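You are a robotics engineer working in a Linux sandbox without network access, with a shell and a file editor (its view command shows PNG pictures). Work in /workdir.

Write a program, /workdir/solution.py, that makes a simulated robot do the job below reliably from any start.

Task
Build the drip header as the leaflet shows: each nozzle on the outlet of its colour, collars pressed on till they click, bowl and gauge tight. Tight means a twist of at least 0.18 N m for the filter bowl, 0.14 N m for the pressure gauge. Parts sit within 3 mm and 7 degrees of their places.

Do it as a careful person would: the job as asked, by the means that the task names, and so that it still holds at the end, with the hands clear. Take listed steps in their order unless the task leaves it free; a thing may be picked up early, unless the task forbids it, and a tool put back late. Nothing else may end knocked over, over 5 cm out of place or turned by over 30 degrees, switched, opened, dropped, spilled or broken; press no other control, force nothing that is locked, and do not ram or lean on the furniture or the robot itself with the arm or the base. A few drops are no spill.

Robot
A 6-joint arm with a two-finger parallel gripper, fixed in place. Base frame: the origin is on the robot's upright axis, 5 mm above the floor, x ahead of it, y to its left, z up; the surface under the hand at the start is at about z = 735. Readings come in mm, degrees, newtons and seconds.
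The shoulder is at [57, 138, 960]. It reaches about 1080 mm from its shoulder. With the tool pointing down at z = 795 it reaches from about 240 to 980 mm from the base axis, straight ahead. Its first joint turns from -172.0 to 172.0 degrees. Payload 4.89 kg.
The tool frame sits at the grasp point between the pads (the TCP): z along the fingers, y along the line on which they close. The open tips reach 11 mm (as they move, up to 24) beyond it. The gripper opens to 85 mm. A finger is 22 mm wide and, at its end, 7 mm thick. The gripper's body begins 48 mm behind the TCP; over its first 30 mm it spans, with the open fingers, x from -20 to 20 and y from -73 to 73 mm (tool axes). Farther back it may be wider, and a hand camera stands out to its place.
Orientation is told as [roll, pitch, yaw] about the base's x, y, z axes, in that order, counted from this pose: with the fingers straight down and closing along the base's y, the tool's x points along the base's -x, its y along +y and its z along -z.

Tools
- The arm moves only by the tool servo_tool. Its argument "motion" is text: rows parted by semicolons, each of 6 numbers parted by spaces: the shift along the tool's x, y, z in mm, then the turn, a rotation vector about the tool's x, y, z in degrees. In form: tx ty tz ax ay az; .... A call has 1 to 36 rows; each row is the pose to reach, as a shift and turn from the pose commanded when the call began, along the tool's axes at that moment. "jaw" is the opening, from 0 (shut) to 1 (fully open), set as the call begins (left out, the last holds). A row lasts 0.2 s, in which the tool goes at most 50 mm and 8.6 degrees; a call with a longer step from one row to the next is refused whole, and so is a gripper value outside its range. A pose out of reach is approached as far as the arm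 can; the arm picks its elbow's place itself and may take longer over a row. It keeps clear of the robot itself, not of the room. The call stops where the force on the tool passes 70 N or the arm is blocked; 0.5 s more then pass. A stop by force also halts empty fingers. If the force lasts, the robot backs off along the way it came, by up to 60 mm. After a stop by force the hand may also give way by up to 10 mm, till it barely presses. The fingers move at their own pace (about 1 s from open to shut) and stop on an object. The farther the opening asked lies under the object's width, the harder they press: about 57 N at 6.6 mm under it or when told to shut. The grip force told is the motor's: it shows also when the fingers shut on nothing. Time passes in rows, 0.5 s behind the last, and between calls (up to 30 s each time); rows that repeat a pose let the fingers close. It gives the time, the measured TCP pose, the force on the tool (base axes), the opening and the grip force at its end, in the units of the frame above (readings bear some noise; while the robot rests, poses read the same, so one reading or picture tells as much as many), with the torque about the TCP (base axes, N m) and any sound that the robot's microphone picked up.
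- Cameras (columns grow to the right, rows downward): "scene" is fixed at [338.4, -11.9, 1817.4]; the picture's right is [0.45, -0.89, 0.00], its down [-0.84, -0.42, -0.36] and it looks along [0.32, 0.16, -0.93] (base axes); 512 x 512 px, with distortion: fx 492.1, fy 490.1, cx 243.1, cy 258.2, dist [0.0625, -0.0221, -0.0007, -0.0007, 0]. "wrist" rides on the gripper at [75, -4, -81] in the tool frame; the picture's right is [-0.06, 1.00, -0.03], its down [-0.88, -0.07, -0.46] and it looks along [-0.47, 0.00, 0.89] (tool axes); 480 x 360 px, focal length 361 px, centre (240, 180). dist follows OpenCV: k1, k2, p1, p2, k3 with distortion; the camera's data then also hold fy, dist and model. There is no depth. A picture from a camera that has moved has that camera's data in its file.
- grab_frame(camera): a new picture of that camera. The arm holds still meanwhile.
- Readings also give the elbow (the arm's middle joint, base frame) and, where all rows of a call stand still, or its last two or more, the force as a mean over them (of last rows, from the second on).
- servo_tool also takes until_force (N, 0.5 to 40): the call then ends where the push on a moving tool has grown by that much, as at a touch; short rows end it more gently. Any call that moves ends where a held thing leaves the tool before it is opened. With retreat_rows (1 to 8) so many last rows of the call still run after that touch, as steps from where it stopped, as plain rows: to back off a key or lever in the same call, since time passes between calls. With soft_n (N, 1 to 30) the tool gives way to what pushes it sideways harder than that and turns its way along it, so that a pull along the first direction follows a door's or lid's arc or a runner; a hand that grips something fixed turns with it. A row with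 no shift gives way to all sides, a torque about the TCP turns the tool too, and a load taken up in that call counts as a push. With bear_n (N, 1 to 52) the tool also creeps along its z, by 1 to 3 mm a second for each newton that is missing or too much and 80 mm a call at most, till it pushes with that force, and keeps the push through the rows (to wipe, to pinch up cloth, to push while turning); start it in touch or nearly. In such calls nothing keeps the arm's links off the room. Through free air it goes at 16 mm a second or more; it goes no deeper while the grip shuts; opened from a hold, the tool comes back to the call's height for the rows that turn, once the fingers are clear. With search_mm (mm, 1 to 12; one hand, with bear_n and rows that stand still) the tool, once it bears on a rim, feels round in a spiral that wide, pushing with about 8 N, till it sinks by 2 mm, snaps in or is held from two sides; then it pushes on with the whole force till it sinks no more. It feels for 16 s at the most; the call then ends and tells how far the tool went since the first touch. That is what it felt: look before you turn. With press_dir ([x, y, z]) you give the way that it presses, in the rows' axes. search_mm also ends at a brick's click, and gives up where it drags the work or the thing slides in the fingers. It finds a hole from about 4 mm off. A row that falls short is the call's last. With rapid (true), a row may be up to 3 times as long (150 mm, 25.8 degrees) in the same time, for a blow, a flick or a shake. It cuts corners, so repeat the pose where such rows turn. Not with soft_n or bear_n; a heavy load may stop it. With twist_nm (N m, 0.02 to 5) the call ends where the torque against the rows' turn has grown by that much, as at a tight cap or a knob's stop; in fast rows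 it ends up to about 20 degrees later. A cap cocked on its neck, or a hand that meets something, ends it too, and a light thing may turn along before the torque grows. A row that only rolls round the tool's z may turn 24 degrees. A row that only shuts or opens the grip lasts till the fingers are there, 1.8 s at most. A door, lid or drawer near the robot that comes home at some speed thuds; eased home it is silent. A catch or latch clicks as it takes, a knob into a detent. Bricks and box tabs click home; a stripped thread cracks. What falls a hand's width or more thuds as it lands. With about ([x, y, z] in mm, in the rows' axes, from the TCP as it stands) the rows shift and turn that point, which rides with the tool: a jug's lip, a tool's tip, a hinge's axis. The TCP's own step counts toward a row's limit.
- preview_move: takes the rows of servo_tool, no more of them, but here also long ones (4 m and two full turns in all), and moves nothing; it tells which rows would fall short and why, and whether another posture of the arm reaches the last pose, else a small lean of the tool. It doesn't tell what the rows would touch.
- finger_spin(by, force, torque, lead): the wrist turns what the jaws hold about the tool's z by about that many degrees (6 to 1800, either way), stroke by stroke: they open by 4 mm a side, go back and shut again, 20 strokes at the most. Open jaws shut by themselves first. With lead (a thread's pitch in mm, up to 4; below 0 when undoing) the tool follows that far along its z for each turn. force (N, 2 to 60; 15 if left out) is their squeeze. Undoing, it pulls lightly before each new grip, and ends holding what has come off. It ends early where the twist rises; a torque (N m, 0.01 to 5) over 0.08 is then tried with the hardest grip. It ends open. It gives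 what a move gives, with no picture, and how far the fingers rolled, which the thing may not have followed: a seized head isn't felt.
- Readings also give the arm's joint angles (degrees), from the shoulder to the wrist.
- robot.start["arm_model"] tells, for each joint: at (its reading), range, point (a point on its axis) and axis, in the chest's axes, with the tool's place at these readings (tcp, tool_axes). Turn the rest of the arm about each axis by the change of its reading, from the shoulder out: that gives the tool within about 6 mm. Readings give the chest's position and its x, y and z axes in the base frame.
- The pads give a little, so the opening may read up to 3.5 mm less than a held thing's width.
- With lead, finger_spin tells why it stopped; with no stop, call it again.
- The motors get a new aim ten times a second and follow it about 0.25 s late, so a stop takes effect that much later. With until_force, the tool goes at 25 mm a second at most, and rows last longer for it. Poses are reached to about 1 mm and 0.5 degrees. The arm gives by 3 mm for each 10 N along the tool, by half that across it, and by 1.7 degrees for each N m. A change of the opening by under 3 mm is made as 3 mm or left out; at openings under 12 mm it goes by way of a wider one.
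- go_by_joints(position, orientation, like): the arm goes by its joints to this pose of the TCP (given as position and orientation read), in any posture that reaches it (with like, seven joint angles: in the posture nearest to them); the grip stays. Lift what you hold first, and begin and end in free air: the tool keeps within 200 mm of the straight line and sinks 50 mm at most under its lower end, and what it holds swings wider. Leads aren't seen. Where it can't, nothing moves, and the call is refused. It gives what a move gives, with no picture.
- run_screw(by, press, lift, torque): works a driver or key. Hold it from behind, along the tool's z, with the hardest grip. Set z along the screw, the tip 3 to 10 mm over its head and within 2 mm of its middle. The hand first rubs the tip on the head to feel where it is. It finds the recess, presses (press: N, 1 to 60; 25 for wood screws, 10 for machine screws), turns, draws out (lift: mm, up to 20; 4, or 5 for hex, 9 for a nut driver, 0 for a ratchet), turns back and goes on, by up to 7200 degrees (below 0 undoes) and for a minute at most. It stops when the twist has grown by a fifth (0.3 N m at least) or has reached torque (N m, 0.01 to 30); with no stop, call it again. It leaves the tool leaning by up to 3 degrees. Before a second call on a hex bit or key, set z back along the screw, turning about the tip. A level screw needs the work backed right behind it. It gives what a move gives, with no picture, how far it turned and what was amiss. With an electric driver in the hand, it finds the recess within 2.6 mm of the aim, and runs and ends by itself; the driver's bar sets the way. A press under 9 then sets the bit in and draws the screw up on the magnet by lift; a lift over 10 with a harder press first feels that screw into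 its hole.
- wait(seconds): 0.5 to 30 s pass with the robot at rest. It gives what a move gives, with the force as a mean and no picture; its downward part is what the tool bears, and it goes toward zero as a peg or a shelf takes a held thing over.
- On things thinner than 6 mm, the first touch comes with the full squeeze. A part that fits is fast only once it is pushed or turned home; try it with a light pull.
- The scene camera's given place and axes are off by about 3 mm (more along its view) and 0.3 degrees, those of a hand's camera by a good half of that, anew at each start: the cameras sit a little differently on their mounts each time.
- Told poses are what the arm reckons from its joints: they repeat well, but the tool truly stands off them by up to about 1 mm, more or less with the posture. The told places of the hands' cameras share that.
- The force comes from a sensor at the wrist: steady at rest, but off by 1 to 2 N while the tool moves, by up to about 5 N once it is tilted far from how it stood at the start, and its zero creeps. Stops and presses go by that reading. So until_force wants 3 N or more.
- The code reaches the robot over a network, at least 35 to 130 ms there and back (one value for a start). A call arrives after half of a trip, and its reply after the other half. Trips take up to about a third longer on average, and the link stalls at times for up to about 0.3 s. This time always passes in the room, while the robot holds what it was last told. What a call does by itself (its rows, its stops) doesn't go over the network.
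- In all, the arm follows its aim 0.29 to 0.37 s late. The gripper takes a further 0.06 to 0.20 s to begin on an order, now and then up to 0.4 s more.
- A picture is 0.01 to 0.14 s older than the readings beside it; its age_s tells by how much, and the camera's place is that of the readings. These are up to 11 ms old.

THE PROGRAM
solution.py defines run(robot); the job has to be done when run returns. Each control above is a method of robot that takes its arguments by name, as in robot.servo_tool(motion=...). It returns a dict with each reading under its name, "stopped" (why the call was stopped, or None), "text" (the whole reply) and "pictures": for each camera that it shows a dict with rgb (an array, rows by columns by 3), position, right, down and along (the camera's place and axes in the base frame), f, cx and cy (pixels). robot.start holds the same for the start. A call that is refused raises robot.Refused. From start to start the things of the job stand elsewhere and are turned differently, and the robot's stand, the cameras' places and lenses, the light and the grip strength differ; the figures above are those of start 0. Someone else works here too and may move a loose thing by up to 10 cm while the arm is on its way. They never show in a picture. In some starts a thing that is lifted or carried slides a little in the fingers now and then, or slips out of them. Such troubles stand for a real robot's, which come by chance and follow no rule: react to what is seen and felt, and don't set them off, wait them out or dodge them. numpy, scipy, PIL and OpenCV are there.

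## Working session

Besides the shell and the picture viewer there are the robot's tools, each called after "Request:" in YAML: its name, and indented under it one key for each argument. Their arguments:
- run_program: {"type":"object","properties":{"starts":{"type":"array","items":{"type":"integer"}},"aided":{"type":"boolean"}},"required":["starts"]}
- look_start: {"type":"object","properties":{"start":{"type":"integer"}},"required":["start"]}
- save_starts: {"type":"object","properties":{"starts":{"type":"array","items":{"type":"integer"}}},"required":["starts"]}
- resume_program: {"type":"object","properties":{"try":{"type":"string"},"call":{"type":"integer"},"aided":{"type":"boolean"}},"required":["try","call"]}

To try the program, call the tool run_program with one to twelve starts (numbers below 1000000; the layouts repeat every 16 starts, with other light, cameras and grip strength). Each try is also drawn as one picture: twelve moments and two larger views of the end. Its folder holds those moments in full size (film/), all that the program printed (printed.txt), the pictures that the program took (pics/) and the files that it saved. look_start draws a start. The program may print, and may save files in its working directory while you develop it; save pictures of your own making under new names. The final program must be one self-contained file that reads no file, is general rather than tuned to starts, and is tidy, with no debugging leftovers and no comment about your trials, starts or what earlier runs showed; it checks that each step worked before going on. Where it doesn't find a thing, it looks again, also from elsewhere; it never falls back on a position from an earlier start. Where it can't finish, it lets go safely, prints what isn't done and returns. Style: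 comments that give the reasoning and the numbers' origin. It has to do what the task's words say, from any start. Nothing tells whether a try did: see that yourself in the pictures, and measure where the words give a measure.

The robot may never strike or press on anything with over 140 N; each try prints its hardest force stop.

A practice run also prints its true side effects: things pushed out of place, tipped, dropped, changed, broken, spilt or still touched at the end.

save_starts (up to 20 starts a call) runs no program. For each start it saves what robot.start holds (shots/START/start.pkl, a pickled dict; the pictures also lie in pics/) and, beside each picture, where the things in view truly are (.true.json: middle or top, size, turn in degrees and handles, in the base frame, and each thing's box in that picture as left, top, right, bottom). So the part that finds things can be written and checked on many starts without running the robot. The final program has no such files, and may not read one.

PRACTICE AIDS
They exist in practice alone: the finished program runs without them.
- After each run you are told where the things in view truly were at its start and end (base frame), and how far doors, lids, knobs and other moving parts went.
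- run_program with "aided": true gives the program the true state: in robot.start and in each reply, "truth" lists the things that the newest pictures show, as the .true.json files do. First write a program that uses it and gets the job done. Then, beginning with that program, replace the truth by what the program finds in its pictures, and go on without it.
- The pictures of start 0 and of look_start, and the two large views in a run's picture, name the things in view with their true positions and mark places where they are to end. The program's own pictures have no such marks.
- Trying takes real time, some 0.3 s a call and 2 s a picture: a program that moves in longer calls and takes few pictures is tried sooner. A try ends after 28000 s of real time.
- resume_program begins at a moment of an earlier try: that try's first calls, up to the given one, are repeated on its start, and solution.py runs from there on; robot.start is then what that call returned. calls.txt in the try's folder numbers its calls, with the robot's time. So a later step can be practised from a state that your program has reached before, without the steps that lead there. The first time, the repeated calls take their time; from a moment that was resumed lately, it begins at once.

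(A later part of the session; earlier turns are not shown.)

```bash
cd /workdir && cat src/e_find.py
```

```text
# --------------------------------------------------------------------------
# Finding the header, the board, the leaflet and the parts
# --------------------------------------------------------------------------

BOARD_Z_GUESS = 745.0  # the task's "about 735" for the table, plus the board; the calibration measures it


def colour_spots(view, colour, z):
    """Places on a level of the spots of one colour that are about as large as the header's dots."""
    _, _, stats, centres = cv2.connectedComponentsWithStats((view.material(colour) > 0.3).astype(np.uint8))
    places = view.on_level(centres[1:], z)
    areas = stats[1:, cv2.CC_STAT_AREA] * (np.linalg.norm(places - view.eye, axis=1) / view.f) ** 2
    return places[(areas > 80) & (areas < 600)]  # a dot has 250 mm2


def header_guesses(view, board_z):
    """Pose and scale of the header for each pair of spots that could be two of its coloured dots."""
    spots = {colour: colour_spots(view, colour, board_z + PLATE_TOP) for colour in COLOURS}
    for first, second in itertools.combinations(COLOURS, 2):
        for a, b in itertools.product(spots[first], spots[second]):
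            scale = np.linalg.norm(b - a) / (OUTLET_X[second] - OUTLET_X[first])
            if 0.82 < scale < 1.18:
                R = turn(EZ, bearing(b - a))
                yield Pose(a - R @ [OUTLET_X[first], DOT_Y, PLATE_TOP] * scale, R), scale


def find_header(views, levels):
    """Rough pose and scale of the header, with the board at the best of these heights; None if it isn't in sight."""
    best, found = 0.45, None  # the true header matches by 0.65 or more, two stray spots by a quarter
    for guess in (guess for z in levels for guess in header_guesses(views[0], z)):
        pieces = header_bodies(*guess)
        match = np.mean([colour_agreement(pieces[f"{colour} {piece}"], views)
                         for colour in COLOURS for piece in ("dot", "outlet")])
        if match > best:
            best, found = match, guess
    return found


def calibrate(views, pose, scale):
    """Header pose, kit scale and the camera's error of place, from pictures taken from several sides."""

    def unpack(x):
        return Pose(pose.p + x[:3], turn(EZ, x[3]) @ pose.R), x[4], Pose(x[5:8], turn_vector(x[8:]))

    def model(x):
        header, size, correction = unpack(x)
        return list(header_bodies(header, size).values()), [view.told * correction for view in views]

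    # The camera's spread is the task's figure: some 2 mm and 0.2 degrees.
    spread = [10, 10, 10, 2, 0.05, 2, 2, 2, 0.2, 0.2, 0.2]
    return unpack(fit_edges(model, [0, 0, 0, 0, scale, 0, 0, 0, 0, 0, 0], spread, views, np.geomspace(9, 0.8, 18)))


def sample(views, points, image):
    """Mean of image(view) at each point over the views that show it; NaN where none does."""
    total, count = np.zeros(len(points)), np.zeros(len(points))
    for view in views:
        pixels = view.project(points)
        shown = view.read(view.free, pixels)
        total += shown * view.read(image(view), pixels)
        count += shown
    return np.where(count > 0, total / np.maximum(count, 1), np.nan)


def measure_palette(views, header):
    """The colours of a strip of board behind the header and of a strip of wood before it."""

    def colour(ys):
        points = header(lattice((-250, 250), ys, (0, 0), step=5))
        return np.nanmedian([sample(views, points, lambda view: view.rgb[..., k]) for k in range(3)], axis=1)

    return Palette(colour((55, 85)), colour((-140, -80)))


def find_board(views, header):
    """The board's rim in the header's frame: where, going outward, grey gives way to wood."""

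    def rim(axis, first, last, across):
        steps = np.linspace(first, last, round(abs(last - first)) + 1)
        points = np.zeros((len(steps), len(across), 3))
        points[..., axis], points[..., 1 - axis] = steps[:, None], across
        grey = sample(views, header(points.reshape(-1, 3)), lambda view: view.material("grey"))
        # Grey parts may lie against the rim, so three quarters of a line have to be grey.
        return steps[np.nansum(grey.reshape(len(steps), -1) - 0.75, axis=1).cumsum().argmax()]

    across = np.linspace(-40, 125, 34)
    left, right = rim(0, -220, -TABLE_HALF_LENGTH, across), rim(0, 220, TABLE_HALF_LENGTH, across)
    along = np.concatenate([np.linspace(left + 10, -220, 30), np.linspace(220, right - 10, 30)])
    return np.array([[left, rim(1, 0, -150, along)], [right, rim(1, 60, 230, along)]])


def find_leaflet(views, world):
    """Pose of the sheet's lower edge: a pale strip of the sheet's width with wood before and beside it."""
    cell, corner = 4.0, np.array([-TABLE_HALF_LENGTH, world.board[1, 1] + 10])
    xs, ys = np.arange(corner[0], TABLE_HALF_LENGTH, cell), np.arange(corner[1], 450, cell)
    points = np.stack([*np.meshgrid(xs, ys), np.full((len(ys), len(xs)), -BOARD_THICKNESS)], -1)
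    pale = sample(views, world.frame(points.reshape(-1, 3)), lambda view: view.material("grey"))
    pale = np.nan_to_num(pale - 0.5).reshape(len(ys), len(xs)).astype(np.float32)
    half = LEAFLET_WIDTH / 2
    offsets = np.stack(np.meshgrid(np.arange(-65, 66), np.arange(-35, 36)), -1) * cell
    best = -math.inf, None
    for yaw in range(-30, 31):
        x, y = np.moveaxis(offsets @ turn(EZ, yaw)[:2, :2], -1, 0)
        pattern = np.where((np.abs(x) < half) & (y > 0), 1, -1) * ((np.abs(x) < half + 40) & (np.abs(y) < 20))
        match = cv2.filter2D(pale, -1, pattern.astype(np.float32), borderType=cv2.BORDER_CONSTANT)
        row, col = np.unravel_index(match.argmax(), match.shape)
        if match[row, col] > best[0]:
            best = match[row, col], Pose((xs[col], ys[row], -BOARD_THICKNESS), turn(EZ, yaw))
    return world.frame * best[1]


def resting(shape, tilt, azimuth, spot, scale):
    """The shape at rest on a level top, with its middle above the spot."""
    axis = heading(azimuth) * math.sin(math.radians(tilt)) + EZ * math.cos(math.radians(tilt))
    body = Body(shape, Pose(spot - axis * shape.middle * scale, frame_about(axis)), scale)
    return body.placed(body.pose.shifted(EZ * (spot[2] - body.rims()[:, 2].min())))


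def views_of(point, views, most=4):
    """The nearest views that have the point well in sight."""
    around = point + np.array([(0, 0, 0), (10, 0, 0), (-10, 0, 0), (0, 10, 0), (0, -10, 0)])
    return sorted((view for view in views if view.shows(around).all()),
                  key=lambda view: np.linalg.norm(view.eye - point))[:most]


def promising_spots(kind, spots, views, world):
    """Those of the spots where the pictures show the part's colour or, for a grey part, clutter."""
    shape = SHAPES[kind]
    tint = {"cartridge": "orange"}.get(kind, kind.split()[0])

    def sign(view):
        span = shape.span * view.f * abs(view.camera.axis[2]) / (view.eye[2] - world.board_z)  # in pixels
        if tint in TINTS:
            return view.material(tint) - 0.4
        if kind == "bowl":  # its middle is clear plastic; the black nut and cap lie around it
            return cv2.blur(view.material("black"), (round(1.8 * span),) * 2) - 0.06
        return view.clutter(2 * math.ceil(0.2 * span)) - 0.11

    middles = np.vstack([spots + EZ * height * world.scale for height in (shape.radius, shape.middle)])
    return spots[(sample(views, middles, sign) > 0).reshape(2, -1).any(0)]  # lying or standing


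def slide_over(shape, tilts, spots, views, scale):
    """Tries the shape at these tilts, in all headings, on some neighbouring spots; gives (match, body) pairs."""
    middle, blur, guesses = spots.mean(0), 1.5 if shape.span < 30 else 2.5, []
    sweep = 180 if shape.reversible else 360

    def patches(image, pixels, shifts):
        return cv2.remap(image, (pixels + shifts[:, None]).astype(np.float32), None, cv2.INTER_LINEAR)

    for tilt in tilts:
        for azimuth in np.linspace(0, sweep, 1 + int(sweep * math.sin(math.radians(tilt)) / 13), endpoint=False):
            body = resting(shape, tilt, azimuth, middle, scale)
            edge = colour = 0
            for view in views:
                points, tangents, skin, material = body.outline(view.eye)
                shifts = view.project(spots - middle + body.centre) - view.project(body.centre)
                pixels, normals = view.normals(*(rows[::1 + len(points) // 70] for rows in (points, tangents)))
                seen = patches(view.edges(blur), pixels, shifts).reshape(len(spots), -1)
                edge = edge + seen @ doubled(normals).ravel() / len(pixels)
                skin, material = (rows[::1 + len(skin) // 25] for rows in (skin, material))
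                for name in set(material):
                    colour = colour + patches(view.material(name), view.project(skin[material == name]), shifts).sum(1) / len(skin)
            match = edge * colour / len(views) ** 2
            for _ in range(2):  # two parts of a kind may stand side by side
                best = match.argmax()
                guesses.append((match[best], body.placed(body.pose.shifted(spots[best] - middle))))
                match = match * (np.linalg.norm(spots - spots[best], axis=1) > 1.5 * shape.radius)
    return guesses


def guesses_for(kind, tilts, views, world, area, taken):
    """Rough poses for one kind of part, best first, without near repeats."""
    shape = SHAPES[kind]
    step = 2.5 if shape.span < 30 else 4.0
    spots = world.spots(step)
    spots = promising_spots(kind, spots[area(spots)], views, world)
    for body in taken:
        spots = spots[np.linalg.norm((spots - body.centre)[:, :2], axis=1) > (body.shape.radius + shape.radius) / 2]
    tiles = np.floor(spots / [20 * step, 20 * step, 2]) @ [1, 1e3, 1e6]
    guesses, kept = [], []
    for tile in np.unique(tiles):
        group = spots[tiles == tile]
        near = views_of(group.mean(0) + EZ * shape.radius, views, 3)
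        if near:
            guesses += [guess for guess in slide_over(shape, tilts, group, near, world.scale) if guess[0] > 0.1]
    for _, body in sorted(guesses, key=lambda guess: -guess[0]):
        if not any(np.linalg.norm(body.centre - other.centre) < 0.3 * body.span
                   and angle(body.pose.axis, other.pose.axis) < 15 for other in kept):
            kept.append(body)
    return kept


def fair_match(body):
    """The least match of edges to believe in.

    Standing parts reach 0.5 to 0.85, print and clutter 0.3 to 0.45. Lying ones reach less, the least
    where bright steel mirrors the table or black meets black.
    """
    return 0.46 if body.tilt < 30 else {"gauge": 0.21, "bowl": 0.33, "strainer": 0.34}.get(body.kind, 0.38)


def evidence(body, views, others, least=0.0):
    """How much of the pictures the body explains; 0 if they don't bear it out."""
    edges, length = edge_agreement([body], views, others)
    if edges < max(least, fair_match(body)) or length < 2 * body.shape.span:
        return 0.0
    colour = colour_agreement(body, views, others)
    return (edges - 0.18) * length * min(colour, 0.8) if colour > 0.35 else 0.0


def find_parts(views, world, area, known=()):
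    """The parts that rest in an area (a test on spots), apart from fitted and `known` ones; clearest first."""
    fixed = [*world.assembly, *known]
    kinds = [kind for kind in SHAPES if KIT[kind] > sum(body.kind == kind for body in world.fitted)]
    parts, candidates = [], []
    for upright in (True, False):  # most parts stand, and a standing part needs no search of headings
        for kind in kinds:
            tilts = [tilt for tilt in SHAPES[kind].rests if (tilt < 30) == upright]
            for guess in guesses_for(kind, tilts, views, world, area, [*known, *parts])[:12 * KIT[kind]]:
                near = views_of(guess.centre, views)
                if near and not any(map(guess.overlaps, fixed + parts)):
                    body = fit_body(guess, near, np.geomspace(max(3, guess.span / 8), 0.8, 7), 4.0, 12.0, world.assembly)
                    candidates.append((evidence(body, near, fixed) * world.likelihood(body), body, near))
        for worth, body, near in sorted(candidates, key=lambda candidate: -candidate[0]):
            least = 0.55 / world.likelihood(body) if upright else 0  # doubtful ones wait for their lying rivals
            if worth and not any(map(body.overlaps, fixed + parts)) and evidence(body, near, fixed + parts, least):
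                parts.append(body)
    return parts
```

```bash
cd /workdir && cat src/f_arm.py src/g_plan.py
```

```text
# --------------------------------------------------------------------------
# Moving the arm
# --------------------------------------------------------------------------

ROW_MM, ROW_DEGREES = 45.0, 8.0  # a little under what servo_tool allows in one row
FREE_AIR = 15.0  # clearance at which the arm may go at full speed


class Arm:
    """The robot's controls, in terms of poses."""

    def __init__(self, robot):
        self.robot, self.kinematics = robot, Kinematics(robot.start)
        self.clicks = 0  # heard so far
        self._note(robot.start)
        self.mount = self.pose.inverse() * camera_pose(robot.start["pictures"]["wrist"])
        self.correction = Pose()  # the camera's true place in its told frame
        self.palette = None       # guessed from each picture till the board has been found
        self.held = None          # the part in the fingers, as a body in the tool's frame
        self.idle_force = self.force  # what the sensor read when the tool was last in free air

    def _note(self, reply):
        self.reply, self.pose = reply, told_pose(reply)
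        self.force, self.gap = np.array(reply["force"], float), reply["finger_gap"]
        self.clicks += bool(re.search("heard:.*(snap|click)", reply.get("text", "")))
        return reply

    @property
    def joints(self):
        return np.delete(self.reply["joint angles"], 2)  # the third reading is a place holder

    @property
    def load(self):
        """The held part in the base frame."""
        return self.held.moved(self.pose)

    def boxes(self):
        """The hand and what it holds."""
        if self.held is None:
            return hand_boxes(self.gap)
        return np.vstack([hand_boxes(self.gap), [[self.held.rims().min(0), self.held.rims().max(0)]]])

    def rows(self, rows, **options):
        motion = "; ".join(" ".join(f"{v:.2f}" for v in row) for row in rows)
        try:
            return self._note(self.robot.servo_tool(motion=motion, **options))
        except self.robot.Refused as refusal:
            raise Trouble(f"a move was refused: {refusal}") from refusal

    def follow(self, poses, **options):
        """One row for each pose; returns why the arm was stopped, or None."""
        for first in range(0, len(poses), 20):  # 20 rows turn less than 180 degrees
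            rows = [[*self.pose.local(pose.p), *self.pose.rotation_to(pose)] for pose in poses[first:first + 20]]
            if self.rows(rows, **options)["stopped"]:
                return self.reply["stopped"]
        return None

    def line(self, goal, step=ROW_MM, **options):
        """Straight to the goal, `step` mm a row."""
        count = math.ceil(max(np.linalg.norm(goal.p - self.pose.p) / step,
                              np.linalg.norm(self.pose.rotation_to(goal)) / ROW_DEGREES, 1))
        return self.follow([self.pose.toward(goal, (i + 1) / count) for i in range(count)] + [goal], **options)

    def settle(self, goal):
        """Takes out what it can of a move's miss; the motors' aim changes in steps of a millimetre."""
        for _ in range(2):
            miss = (goal.p - self.pose.p) * [1, 1, 0]
            if np.abs(miss).max() > 0.6:
                self.line(self.pose.shifted(np.sign(miss) * (np.abs(miss) > 0.6) * (np.abs(miss) - 0.2)))

    def feel(self, goal, step=4.0, force=6.0):
        """Straight to the goal, but no farther than a touch; tells whether there was one."""
        return bool(self.line(goal, step, until_force=force))

    def sink(self, depth, step=2.0, force=5.0):
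        return self.feel(self.pose.shifted(-depth * EZ), step, force)

    def stay(self, count, **options):
        return self.rows([np.zeros(6)] * count, **options)

    def nudge(self):
        """Aims 3 mm farther along the tool: a push of up to 10 N more that can't run on if the part gives way."""
        self.rows([(0, 0, deeper, 0, 0, 0) for deeper in (1, 2, 3, 3, 3)])

    def ease_off(self):
        """Takes the push off the tool: the arm is sprung by 0.3 mm for each newton."""
        for _ in range(4):
            push = self.force[2] - self.idle_force[2]
            if push > 2.5:
                self.line(self.pose.shifted(0.3 * push * EZ))

    def jaw(self, gap):
        self.stay(1, jaw=float(np.clip(gap / FULL_GAP, 0, 1)))

    def view(self):
        picture = self.robot.grab_frame(camera="wrist")["pictures"]["wrist"]
        return View(picture, self.mount, self.gap, self.correction, self.palette)

    def looking_at(self, point, distance, azimuth, slant):
        """Tool pose that has the camera look at a point, toward an azimuth and `slant` degrees off the plumb."""
        along = heading(azimuth) * math.sin(math.radians(slant)) - EZ * math.cos(math.radians(slant))
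        right = heading(azimuth + 90)
        return Pose(point - distance * along, np.column_stack([right, cross(along, right), along])) * self.mount.inverse()

    def _leg(self, start, start_joints, goal, step):
        """Poses on a straight line, turned the way the joints allow; None if it leaves the arm's reach."""
        solved = self.kinematics.solve(goal, margin=1.5)
        if solved is None:
            return None
        change = solved[0] - start_joints

        def pose_at(share):
            return Pose(start.p + share * (goal.p - start.p), self.kinematics.forward(start_joints + share * change).R)

        marks = [pose_at(share) for share in np.linspace(0, 1, 9)]
        turning = 8 * max(np.linalg.norm(a.rotation_to(b)) for a, b in zip(marks, marks[1:]))
        count = math.ceil(max(np.linalg.norm(goal.p - start.p) / step, 1.05 * turning / ROW_DEGREES, 1))
        poses = [pose_at((i + 1) / count) for i in range(count)]
        solutions = [self.kinematics.solve(pose, margin=1.0) for pose in poses]
        if any(s is None for s in solutions) or \
                np.abs(np.diff([start_joints] + [s[0] for s in solutions], axis=0)).max() > 45:
            return None
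        return poses

    def _raised(self, pose, z, pull):
        inward = unit((self.kinematics.foot - pose.p) * [1, 1, 0])
        return pose.shifted((z - pose.p[2]) * EZ + pull * inward)

    def route(self, goal, obstacles):
        """Rows to the goal, or None: straight if that is in free air, else slowly up, across and slowly down."""
        start, boxes = self.pose, self.boxes()
        corners = box_corners(boxes).reshape(-1, 3)
        pace = ROW_MM / 2 if self.held else ROW_MM  # round parts are carried gently, or one that falls rolls far

        def room(pose):
            return obstacles.clearance(pose, boxes, FREE_AIR, margin=0) if obstacles else FREE_AIR

        def across(pose):  # above all loose parts, since they may have been moved
            return room(pose) >= FREE_AIR and (not obstacles or pose(corners)[:, 2].min() > obstacles.world.parts_top)

        def way_at(end):
            least = room(end)
            return (pace if least >= FREE_AIR else 12), lambda pose: room(pose) >= min(least - 0.5, 5)

        leave, cruise, arrive = way_at(start), (pace, across), way_at(goal)
        top = max(start.p[2], goal.p[2])
        plans = [[(goal, *cruise)]] + [
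            [(self._raised(start, top + lift, out), *leave), (self._raised(goal, top + lift, back), *cruise), (goal, *arrive)]
            for out, back in sorted(itertools.product((0, 50, 130), repeat=2), key=sum)
            for lift in (0, 25, 55, 90, 140, 200)]
        for plan in plans:
            if not all(across(stop) for stop, _, _ in plan[:2]):
                continue
            poses, here, joints = [], start, self.joints
            for stop, step, safe in plan:
                leg = self._leg(here, joints, stop, step)
                if not leg or not all(safe(b) and safe(a.toward(b, 0.5)) for a, b in zip([here] + leg, leg)):
                    break
                poses += leg + [stop]  # the repeated row keeps the arm from cutting the corner
                here, joints = stop, self.kinematics.solve(stop, margin=0)[0]
            else:
                return poses
        return None

    def go(self, poses):
        if poses is None:
            raise Trouble("there is no clear way for the arm")
        if self.follow(poses):
            raise Trouble(f"the arm was stopped on its way: {self.reply['stopped']}")
        self.idle_force = self.force

    def travel(self, goal, obstacles):
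        self.go(self.route(goal, obstacles))

    def withdraw(self, by):
        """Straight out from among things, slowly at first; if something holds the hand back, it goes in again."""
        start = self.pose
        for _ in range(2):  # once, the end of a push may feel like a pull
            way = [self.pose.toward(start.shifted(by), min(row / 12, 1) ** 2) for row in range(1, 14)]
            if not self.follow(way, until_force=6):
                self.idle_force = self.force
                return
        self.feel(start, step=1)
        raise Trouble("something holds the hand back")


# --------------------------------------------------------------------------
# Choosing grips and places to set a part down
#
# Parts are fitted from a top grip, with the fingers along their axis. The hand
# can't lie flat on the table, so a part that lies is taken with a slanted hand,
# stood up on a free spot with the hand slanted the other way, and taken anew.
# --------------------------------------------------------------------------

MOST_SLANT = 63.0  # of the tool from the plumb; beyond it the gripper's housing meets the table
LEAST_ROOM, AMPLE_ROOM = 0.8, 3.5  # round the fingers; poses are reached to about 1 mm
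APPROACH = 45.0  # length of the slow, straight way to and from a grip

# Height of the fingertips on a part in its top grip: deep, yet clear of what the part goes on or into.
TOP_GRIP = {"cartridge": 35, "bowl": 52, "gauge": 13, "strainer": 15, "collar": 6, "nozzle": 15}

Grip = namedtuple("Grip", "tool width slant merit")  # tool: its pose in the part's frame
Grasp = namedtuple("Grasp", "body grip tool opening way")  # way: the direction in which the hand backs off


def release_gap(held):
    """An opening at which the fingers clear all of the held part."""
    return min(np.ptp(held.rims()[:, 1]) + 12, FULL_GAP)


@functools.lru_cache(maxsize=None)
def grips_of(shape, scale):
    """The ways to hold a part across one of its walls, with the tool at any slant to its axis."""
    grips, skin = [], Body(shape, Pose(), scale).points()
    top = TOP_GRIP[KIND_OF[shape].split()[-1]]
    for (radius, low, high), slant in itertools.product(shape.walls, np.arange(-172.5, 181, 7.5)):
        width = 2 * radius * scale
        tip, boxes = tip_reach(width), hand_boxes(width, padded=True)
        line = np.outer(np.arange(low * scale, high * scale), EZ)  # where the pads can touch, a point for each mm
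        wider = skin[np.hypot(skin[:, 0], skin[:, 1]) > width / 2 + 0.8]
        R = turn(EY, -slant) @ FINGERS_DOWN
        if slant == 0:
            places = [(0, top + more) for more in (0, 3, 6)]
        else:
            places = itertools.product(np.sign(slant) * np.array([-2, 0, 2, 4.5, 8]), range(low - 8, high + 9, 4))
        for beyond, height in places:  # of the middle of the fingertips' edge: past the axis, and along it
            tool = Pose(np.array([beyond, 0, height * scale]) - tip * R[:, 2], R)
            x, _, z = tool.local(line).T
            inside = np.minimum(11 - np.abs(x), 18 - np.abs(z - tip + 18))  # the pads are 22 by 36 mm
            contact = (inside > 0).sum()
            if contact < 9 or inside.max() < 3:
                continue
            if len(wider) and box_distances(boxes[:6], tool.local(wider)).min() < 1.5:
                continue
            if box_distances(boxes[6:], tool.local(skin[::3])).min() < 1:
                continue
            lever = abs(line[inside > 0, 2].mean() - shape.middle * scale)
            merit = min(contact, 16) / 8 + min(inside.max(), 6) / 2 - lever / 25 if slant else (top - height) / 6
            grips.append(Grip(tool, width, slant, merit))
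    return grips


@functools.lru_cache(maxsize=None)
def end_grips_of(shape, scale):
    """The ways to hold a lying part by its two ends, for when there is no room beside it."""
    width = shape.height * scale
    return [Grip(Pose((tip_reach(width) - beyond, aside, width / 2), np.column_stack([-EY, EZ, -EX])),
                 width, 90, (beyond - abs(aside)) / 4)
            for beyond in (2.5, 4, 6) for aside in (-7, -4, 0, 4, 7) if width < FULL_GAP - 12]


class Planner:
    """Plans the handling of one part among all the others."""

    def __init__(self, world, kinematics, without=()):
        self.world, self.kinematics = world, kinematics
        self.obstacles = Obstacles(world, kinematics, without)
        self._spots = None

    def _room_for(self, grasp):
        """Least clearance with the fingers shut, and open along the way in."""
        tool, opened = grasp.tool, hand_boxes(grasp.opening, padded=True)
        room = self.obstacles.clearance(tool, hand_boxes(grasp.grip.width, padded=True), AMPLE_ROOM)
        skin = grasp.body.points()[::2]
        for back in (0, 8, 20, APPROACH):
            if room >= LEAST_ROOM:
                pose = tool.shifted(back * grasp.way)
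                room = min(self.obstacles.clearance(pose, opened, room), box_distances(opened[:6], pose.local(skin)).min())
        return room

    def _options(self, body, grips):
        """(merit, grasp) for these grips, turned about the part's axis; best first."""
        options = []
        outward = unit((body.centre - self.kinematics.foot) * [1, 1, 0])
        for end, roll in itertools.product([body, body.reversed()][:1 + body.shape.reversible], range(0, 360, 10)):
            end = end.placed(Pose(end.pose.p, frame_about(end.pose.axis, EZ) @ turn(EZ, roll)))
            closing = end.pose.R @ grips[0].tool.R[:, 1]
            if abs(closing[2]) > 0.45:
                continue
            upward, by_ends = unit(EZ - closing[2] * closing), abs(closing @ body.pose.axis) > 0.5
            for grip in grips:
                pointing = end.pose.R @ grip.tool.axis
                if -pointing[2] > math.cos(math.radians(MOST_SLANT)):
                    tool = end.pose * grip.tool
                    # Best are level jaws, an upright hand, little to turn, and the camera on the robot's side.
                    merit = grip.merit - 3 * abs(closing[2]) - pointing[2] - (grip.slant / 60) ** 2 * (abs(grip.slant) < 65) \
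                        - 0.1 * tool.R[:, 0] @ outward
                    options.append((merit, Grasp(end, grip, tool, None, -pointing if by_ends else upward)))
        return sorted(options, key=lambda option: -option[0])

    def grasp(self, body, grips, usable=lambda grasp: True):
        """The best grasp, weighing a millimetre of room like one unit of merit; None if there is none."""
        best, found = -math.inf, None
        for merit, grasp in self._options(body, grips) if grips else ():
            if merit + AMPLE_ROOM <= best:
                break
            if self.kinematics.solve(grasp.tool) is None:
                continue
            width = grasp.grip.width
            for opening in sorted({width + 12, width + 6, max(width, 2 * body.shape.radius * body.scale) + 8}, reverse=True):
                room = self._room_for(grasp._replace(opening=opening))
                if room >= LEAST_ROOM and merit + room > best and usable(grasp):
                    best, found = merit + room, grasp._replace(opening=opening)
                if room >= AMPLE_ROOM or room < -4:
                    break
        return found

    def top_grasp(self, body):
        return self.grasp(body, [grip for grip in grips_of(body.shape, body.scale) if grip.slant == 0])

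    def comes_free(self, grasp):
        """Whether nothing overhangs the part on its way out."""
        body, points = grasp.body, self.obstacles.points_near(grasp.body.centre, grasp.body.span + 20)
        depths = [body.shape.depth(body.pose.local(points - back * grasp.way) / body.scale).max(initial=0)
                  for back in (0, 4, 8, 12, 20)]
        return max(depths) < depths[0] + 0.5

    def free_spots(self):
        """Level spots in easy reach, those with the most room round them first."""
        if self._spots is None:
            world, obstacles = self.world, self.obstacles
            spots = world.frame(lattice((-480, 480), (-180, 120), (0, 0), step=30))
            spots[:, 2] = world.floor(spots)
            tall = obstacles.centres[:, 2] > world.board_z + 1
            apart = np.linalg.norm((spots[:, None] - obstacles.centres[tall])[..., :2], axis=2) - obstacles.radii[tall]
            reach = np.linalg.norm((spots - self.kinematics.foot)[:, :2], axis=1)
            merit = np.minimum(apart.min(1), 110) - 0.2 * np.abs(reach - 600)
            fit = (np.abs(world.over_board(spots)) > 45) & (apart.min(1) > 45) & (np.abs(reach - 600) < 250)
            self._spots = []
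            for spot in spots[fit][np.argsort(-merit[fit])]:
                if len(self._spots) < 8 and all(np.linalg.norm(spot - other) > 80 for other in self._spots):
                    self._spots.append(spot)
        return self._spots

    def placings(self, held, gap, tilt, fall=0.0):
        """Tool poses that set the held part (a body in the tool's frame) down at this tilt; roomy ones first.

        Where the fingers would touch down before the part does, it may be let go up to `fall` mm high.
        """
        axis = turn(EY, tilt)[:, 2]
        level = FINGERS_DOWN if abs(held.pose.axis[1]) > 0.5 else min(
            (frame_about(axis, side * EY) @ frame_about(held.pose.axis, EY).T for side in (1, -1)),
            key=lambda R: R[2, 2])  # jaws level, fingers downward
        part = held.moved(Pose(R=level))
        tool = Pose(-np.array([*part.centre[:2], part.rims()[:, 2].min()]), level)
        boxes = hand_boxes(release_gap(held), padded=True)
        lacking = max(0, LEAST_ROOM - tool(box_corners(np.vstack([boxes, hand_boxes(gap)])))[..., 2].min())
        if angle(tool.axis, -EZ) > MOST_SLANT + 5 or lacking > fall:
            return
        tool = tool.shifted(lacking * EZ)
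        for wanted in (15, 2):
            for spot in self.free_spots():
                poses = [Pose(spot, turn(EZ, azimuth)) * tool for azimuth in range(0, 360, 15)]
                poses = [(self.kinematics.solve(pose, margin=7), pose) for pose in poses]
                # A wrist near the middle of its range is the least likely to get in its own way.
                for _, pose in sorted((item for item in poses if item[0]),
                                      key=lambda item: abs(item[0][0][4] - 90) + 0.3 * abs(item[0][0][5])):
                    if self.obstacles.clearance(pose, boxes, 1) > 0.5 and all(
                            self.obstacles.clearance(pose.shifted(up * EZ), boxes, wanted) >= wanted for up in (15, 80)):
                        yield pose

    def can_place(self, tilt):
        """A test on grasps: whether the part can be set down at this tilt from them."""
        known = {}

        def test(grasp):
            grip = grasp.grip
            if grip not in known:
                known[grip] = any(self.placings(grasp.body.placed(grip.tool.inverse()), grip.width, tilt))
            return known[grip]

        return test

    def next_move(self, body, last_resort=True):
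        """(grasp, tilt to set the part down at), with None for the tilt if it is a top grip; None if there is no way."""
        grasp, grips = self.top_grasp(body), grips_of(body.shape, body.scale)
        if grasp:
            return grasp, None
        ways = [([grip for grip in grips if 0 < abs(grip.slant) < MOST_SLANT], self.can_place(0), 0)]
        if last_resort:  # upside down, hemmed in or pointing the wrong way: lay it where it is easy to get at
            lying = float(np.median([tilt for tilt in body.shape.rests if 80 < tilt < 110]))
            ways += [([grip for grip in grips if abs(grip.slant) > 25], self.can_place(lying), lying),
                     (end_grips_of(body.shape, body.scale), self.comes_free, lying)]
        for choice, usable, tilt in ways:
            grasp = self.grasp(body, choice, usable)
            if grasp:
                return grasp, tilt
        return None
```

```bash
cd /workdir && cat src/h_scout.py src/i_handle.py
```

```text
# --------------------------------------------------------------------------
# Looking about
# --------------------------------------------------------------------------

HEADER_MATCH = 0.3  # black on black in the hand's shadow, the header's outline still matches by about 0.5
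CLOSE, WIDE = 70.0, 160.0  # radii of a look at a part, and of a search for one that was moved or dropped
SEARCH_AZIMUTHS = (120, 60, 90, 150, 30)  # against the header, from which to go over the whole table for a lost part


def apart(a, b):
    """Level distance."""
    return np.linalg.norm((a - b)[..., :2], axis=-1)


class Scout:
    """Takes the wrist camera round and keeps the world up to date."""

    def __init__(self, arm):
        self.arm, self.world = arm, None
        self.misses = []  # places where a grasp came to nothing
        self.searches = list(SEARCH_AZIMUTHS)  # those not yet tried since a part was last found

    def obstacles(self, without=()):
        """None before the table has been surveyed; till then the hand stays high."""
        return self.world and Obstacles(self.world, self.arm.kinematics, without)

    def look(self, point, distance, azimuth, slant, unlike=()):
        """A picture of the point from about this side, unlike some earlier views; if possible, with nothing in the way."""
        arm, obstacles = self.arm, self.obstacles()
        around = [body for body in self.world.loose + self.world.assembly
                  if apart(body.centre, point) > body.shape.radius] if self.world else []
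        tall = [body for body in around if body.centre[2] > point[2] + 30 and apart(body.centre, point) > body.shape.radius + 20]
        ring = point + np.array([20 * heading(degrees) for degrees in range(0, 360, 90)])
        sights = [(body, point[None]) for body in around], [(body, ring) for body in tall]
        changes = sorted(itertools.product(range(-120, 121, 10), range(-21, 36, 7), (0, 60)),
                         key=lambda change: np.abs(change) @ [1, 2, 1])
        for screens, (aside, lower, farther) in itertools.product((sights[0] + sights[1], sights[0], []), changes):
            pose = arm.looking_at(point, distance + farther, azimuth + aside, slant + lower)
            eye = pose(arm.mount.p)
            if arm.kinematics.solve(pose) is None or any(angle(eye - point, view.eye - point) < 22 for view in unlike) \
                    or obstacles and obstacles.clearance(pose, hand_boxes(FULL_GAP), FREE_AIR) < FREE_AIR \
                    or any(body.hides(points, eye).any() for body, points in screens):
                continue
            poses = arm.route(pose, obstacles)
            if poses:
                arm.go(poses)
                if arm.gap < FULL_GAP - 3:
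                    arm.jaw(FULL_GAP)
                return arm.view()
        raise Trouble(f"there is no place from which to look at {point.round()}")

    def two_looks(self, point, distance, azimuth, slant=28):
        first = self.look(point, distance, azimuth - 40, slant)
        return [first, self.look(point, distance, azimuth + 40, slant, [first])]

    def _spot_header(self, board_z):
        """Rough poses of the header, from a sweep high over the table."""
        for direction in (20, 40, 0, 60, -20, -45, 30, 10):
            found = find_header([self.look(620 * heading(direction) + board_z * EZ, 500, direction + 15, 10)], [board_z])
            if found:
                yield found[0]

    def _measure_header(self):
        sides = (75, 90, 28), (75, 0, 28), (-110, 0, 28), (-100, 90, 5), (-60, 90, 50), (-100, 180, 28), (20, 180, 28)
        for pose in self._spot_header(BOARD_Z_GUESS):
            views = [self.look(pose([x, 0, 40]), 280, bearing(pose.R[:, 0]) + azimuth, slant) for x, azimuth, slant in sides]
            found = find_header(views, BOARD_Z_GUESS + np.arange(-30, 31, 5))
            if found is None:
                continue
            pose, scale, correction = calibrate(views, *found)
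            if all(edge_agreement(header_bodies(pose, scale).values(), [view])[0] > 0.45 for view in views):
                self.arm.correction, self.arm.palette = correction, measure_palette(views, pose)
                return World(pose, scale)
        raise Trouble("the header was not found")

    def _sweep(self, frame, rows, azimuth):
        """Overlapping pictures along the table, for each (y, slant) of the rows; the way back is staggered."""
        there, back = range(-420, 421, 140), range(490, -491, -140)
        return [self.look(frame([x, y, 0]), 350, bearing(frame.R[:, 0]) + azimuth, slant)
                for (y, slant), xs in zip(rows, itertools.cycle((there, back))) for x in xs]

    def survey(self):
        world = self._measure_header()
        views = self._sweep(world.frame, [(-70, 12), (110, 22)], 90)
        world.board = find_board(views, world.frame)
        world.leaflet = find_leaflet(views, world)
        self.world = world
        views += self._sweep(world.frame, [(190, 15)], 90)  # near the leaflet, now that the hand can keep clear of it
        world.loose = find_parts(views, world, lambda spots: apart(spots, world.frame.p) >= 0)

    def search_table(self, azimuth):
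        world = self.world
        views = self._sweep(world.frame, [(-170, 10), (0, 8), (150, 15)], azimuth)
        world.loose = find_parts(views, world, lambda spots: apart(spots, world.frame.p) >= 0)

    def inspect(self, point, radius):
        """Finds the parts round a point from two sides; gives them and notes them in the world."""
        world = self.world
        views = self.two_looks(point, 130 + 1.3 * radius, bearing(point))
        known = [body for body in world.loose if apart(body.centre, point) > radius]
        found = find_parts(views, world, lambda spots: apart(spots, point) < radius, known)
        for i, body in enumerate(found):
            body = body.reversed() if body.shape.reversible and body.tilt > 90 else body
            if body.tilt < 10:  # the board's rim, the lowest step there is, tilts a collar by 14 degrees or more
                upright = body.placed(Pose(body.centre - EZ * body.shape.middle * body.scale))
                body = fit_body(upright, views, (1.5, 1, 0.8), shift=1.0, lean=0.001,
                                others=[*world.assembly, *found[:i], *found[i + 1:]])
            found[i] = body
        # A neighbour that was hidden this time is kept as it was last seen.
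        world.loose = found + [old for old in world.loose if not any(old.overlaps(body) for body in found)]
        return found

    def confirm(self, guess):
        """The part as a close look shows it; None if it is no longer about there."""
        world = self.world
        world.loose.remove(guess)
        same = [body for body in self.inspect(guess.centre, CLOSE)
                if body.kind == guess.kind and apart(body.centre, guess.centre) < 30]
        if not same and sum(body.kind == guess.kind for body in world.loose + world.fitted) < KIT[guess.kind]:
            self.inspect(guess.centre, WIDE)
        return min(same, key=lambda body: apart(body.centre, guess.centre), default=None)

    def locate(self, kind):
        """A loose part of this kind, freshly measured."""

        def trouble(body):
            return sum(apart(body.centre, miss) < 15 for miss in self.misses), 30 < body.tilt < 150

        for _ in range(12):
            guesses = [body for body in self.world.loose if body.kind == kind]
            if guesses:
                body = self.confirm(min(guesses, key=trouble))
                if body:
                    self.searches = list(SEARCH_AZIMUTHS)
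                    return body
            elif self.searches:
                self.search_table(self.searches.pop(0))
        raise Trouble(f"no loose {kind} is to be seen")

    def track_header(self, x, views, reaches, others=()):
        """Follows a small slide of the header; tells whether the pictures show it there."""
        world = self.world
        motion = fit_slide(world.assembly, world.on_header(x, 0), views, reaches, others)
        moved = [body.moved(motion) for body in world.assembly]
        seen = all(edge_agreement(moved, [view], others)[0] > HEADER_MATCH for view in views)
        if seen:
            world.move_header(motion * world.header)
        return seen

    def view_header(self, x, z):
        """Two pictures of a place on the header, which is looked for anew if it has been moved."""
        world = self.world
        for pose in itertools.chain([world.header], self._spot_header(world.board_z)):
            world.move_header(Pose([*pose.p[:2], world.board_z], pose.R))
            views = self.two_looks(world.on_header(x, z), 240, bearing(pose.R[:, 1]), 35)
            if self.track_header(x, views, (7, 5, 3, 2, 1.2, 0.8)):
                return views
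        raise Trouble("the header was not found again")


# --------------------------------------------------------------------------
# Taking parts and setting them down
# --------------------------------------------------------------------------

SQUEEZE = 3.5  # mm under a part's width: about 20 N, the lightest grip that these jaws have


class Handler:
    def __init__(self, scout):
        self.scout, self.arm, self.world = scout, scout.arm, scout.world
        self.width = 0.0  # of what the fingers were last shut on

    def planner(self, without=()):
        return Planner(self.world, self.arm.kinematics, without)

    def holding(self):
        """The pads give by up to 3.5 mm; a part that lies askew keeps the fingers wider than its width."""
        return self.arm.reply["gripper_force"] > 5 and -4 < self.arm.gap - self.width < 2

    def check_grip(self):
        if not self.holding():
            raise Trouble(f"the {self.arm.held.kind} has left the fingers")

    def shut_on(self, width):
        self.width = width
        self.arm.jaw(width - SQUEEZE)
        if not self.holding():
            raise Trouble(f"the fingers closed to {self.arm.gap:.1f} mm, not on a part {width:.1f} mm wide")

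    def let_go(self, opening):
        self.arm.ease_off()
        self.arm.jaw(opening)
        self.arm.held = None

    def lift(self, by):
        """Lifts the held part out. One that is fast is let go, or the header would come along."""
        part = self.arm.load
        try:
            self.arm.withdraw(by)
        except Trouble:
            self.let_go(self.width + 8)
            self.world.unchecked = [part]
            raise
        self.check_grip()

    def pick(self, body, grasp):
        arm, world = self.arm, self.world
        others = [other for other in world.loose + world.assembly if other is not body]
        arm.jaw(grasp.opening)
        arm.travel(grasp.tool.shifted(APPROACH * grasp.way), self.scout.obstacles())

        # A last look: the part may have been moved meanwhile, and this picture shares the grasp's error of posture.
        view = arm.view()
        motion = fit_slide([body], body.centre, [view], (2.5, 1.5, 0.8), others)
        part = grasp.body.moved(motion)
        if apart(part.centre, body.centre) > 3 or edge_agreement([part], [view], others)[0] < 0.22:
            self.scout.misses.append(body.centre)
            raise Trouble(f"the {body.kind} is not where it was seen")
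        shift = part.centre - body.centre
        part, goal = grasp.body.moved(Pose(shift)), grasp.tool.shifted(shift)
        arm.settle(goal.shifted(APPROACH * grasp.way))
        try:
            if arm.feel(arm.pose.shifted(grasp.way * ((goal.p - arm.pose.p) @ grasp.way)), step=3):
                raise Trouble(f"the fingers touched something on their way to the {body.kind}")
            self.shut_on(grasp.grip.width)
        except Trouble:
            self.scout.misses.append(body.centre)
            self.let_go(grasp.opening)
            arm.withdraw(APPROACH * grasp.way)
            raise

        # The jaws have centred and squared the part. If it stood, its height and tilt are beyond doubt.
        pose = arm.pose.inverse() * part.pose
        centre = arm.pose.local(part.centre) * [1, 0, 1]
        axis = unit(pose.axis * (EY if abs(pose.axis[1]) > 0.5 else EX + EZ))
        squared = Pose(centre - axis * part.shape.middle * part.scale, swing(pose.axis, axis) @ pose.R)
        doubt = 0.001 if body.tilt < 1 else 1.0
        part = fit_body(part.placed(arm.pose * squared), [arm.view()], (2, 1.2, 0.8), shift=(0.5, 0.5, 0.3 * doubt),
                        lean=(0.001, doubt), others=others)
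        arm.held = part.moved(arm.pose.inverse())
        world.loose.remove(body)
        self.lift(APPROACH * grasp.way)

    def has_slid(self, view):
        """Looks at the part in the fingers and notes its new place if it has moved in them."""
        arm, part = self.arm, self.arm.load
        self.check_grip()

        def match(body):  # little of it shows between the fingers, so a short outline counts for less
            matches = edge_matches([body], view)[0]
            return matches.sum() / (len(matches) + 10)

        best = max((fit_body(part.moved(Pose(-drop * EZ)), [view], (2, 1.2, 0.8), shift=(1.0, 0.1, 2.0), lean=(0.001, 5.0))
                    for drop in (0, 3, 6)), key=match)
        # One picture tells little about depth, so only what shows across the line of sight counts.
        shown = max(np.linalg.norm(cross(best.at(end) - part.at(end), unit(part.at(end) - view.eye)))
                    for end in (0, part.shape.height))
        if shown < 1 or match(best) < match(part) + 0.2:
            return False
        arm.held = best.moved(arm.pose.inverse())
        return True

    def _placing(self, tilt):
        """Where to set the held part down; one that is to lie is laid so that it can be stood up from there."""
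        held, planner = self.arm.held, self.planner()
        poses = list(itertools.islice(planner.placings(held, self.width, tilt, fall=4), 1 if tilt == 0 else 40))
        useful = (pose for pose in poses[::3] if tilt == 0 or planner.next_move(held.moved(pose), last_resort=False))
        return next(itertools.chain(useful, poses), None)

    def set_down(self, tilt):
        """Sets the held part on a free spot, at this tilt if the grip allows it."""
        arm = self.arm
        for _ in range(3):
            tilts = [tilt] + [other for other in arm.held.shape.rests if other not in (tilt, RIM_TILT)]
            as_held = angle(arm.held.pose.axis, -EZ)
            pose = next(filter(None, map(self._placing, tilts + [as_held])), None)
            if pose is None:
                raise Trouble(f"there is no free spot for the {arm.held.kind}")
            arm.travel(pose.shifted(25 * EZ), self.scout.obstacles())
            if not self.has_slid(arm.view()):
                break
        arm.sink(38, force=4)
        part = arm.load
        self.let_go(release_gap(arm.held))
        self.world.loose.insert(0, part)
        arm.withdraw(APPROACH * EZ)
        return part

    def make_room(self, body):
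        """Takes the nearest neighbour that can be gripped away to a free spot."""
        neighbours = [other for other in self.world.loose if other is not body and apart(other.centre, body.centre) < 120]
        for other in sorted(neighbours, key=lambda other: apart(other.centre, body.centre)):
            if self.planner([other]).next_move(other):
                other = self.scout.confirm(other)
                move = other and self.planner([other]).next_move(other)
                if move:
                    self.pick(other, move[0])
                    self.set_down(move[1] or 0)
                return
        self.scout.misses.append(body.centre)
        raise Trouble(f"the fingers can't get at the {body.kind}")

    def fetch(self, kind, body=None):
        """Ends with a part of this kind (this very one, if given) in a top grip."""
        for _ in range(6):
            body = body or self.scout.locate(kind)
            move = self.planner([body]).next_move(body)
            if move is None:
                body = self.make_room(body)
                continue
            grasp, tilt = move
            self.pick(body, grasp)
            if tilt is None:
                return
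            body = self.scout.confirm(self.set_down(tilt))
        raise Trouble(f"the {kind} could not be stood up")

    def free_hand(self):
        """After a mishap: gets the hand empty and into free air."""
        arm = self.arm
        if arm.held and self.holding():
            arm.ease_off()
            self.set_down(0)
        elif arm.held:
            kind, below = arm.held.kind, arm.load.centre
            arm.held = None
            arm.stay(10)  # two seconds for the part to come to rest
            below[2] = self.world.floor(below)
            self.world.loose.insert(0, Body(SHAPES[kind], Pose(below), self.world.scale))
            self.scout.confirm(self.world.loose[0])
        else:
            self.let_go(self.width + 8 if self.holding() else arm.gap)  # it may still grip a part that is screwed on
            if arm.pose.p[2] < self.world.board_z + 170 and arm.kinematics.solve(arm.pose.shifted(APPROACH * EZ)):
                arm.withdraw(APPROACH * EZ)
```

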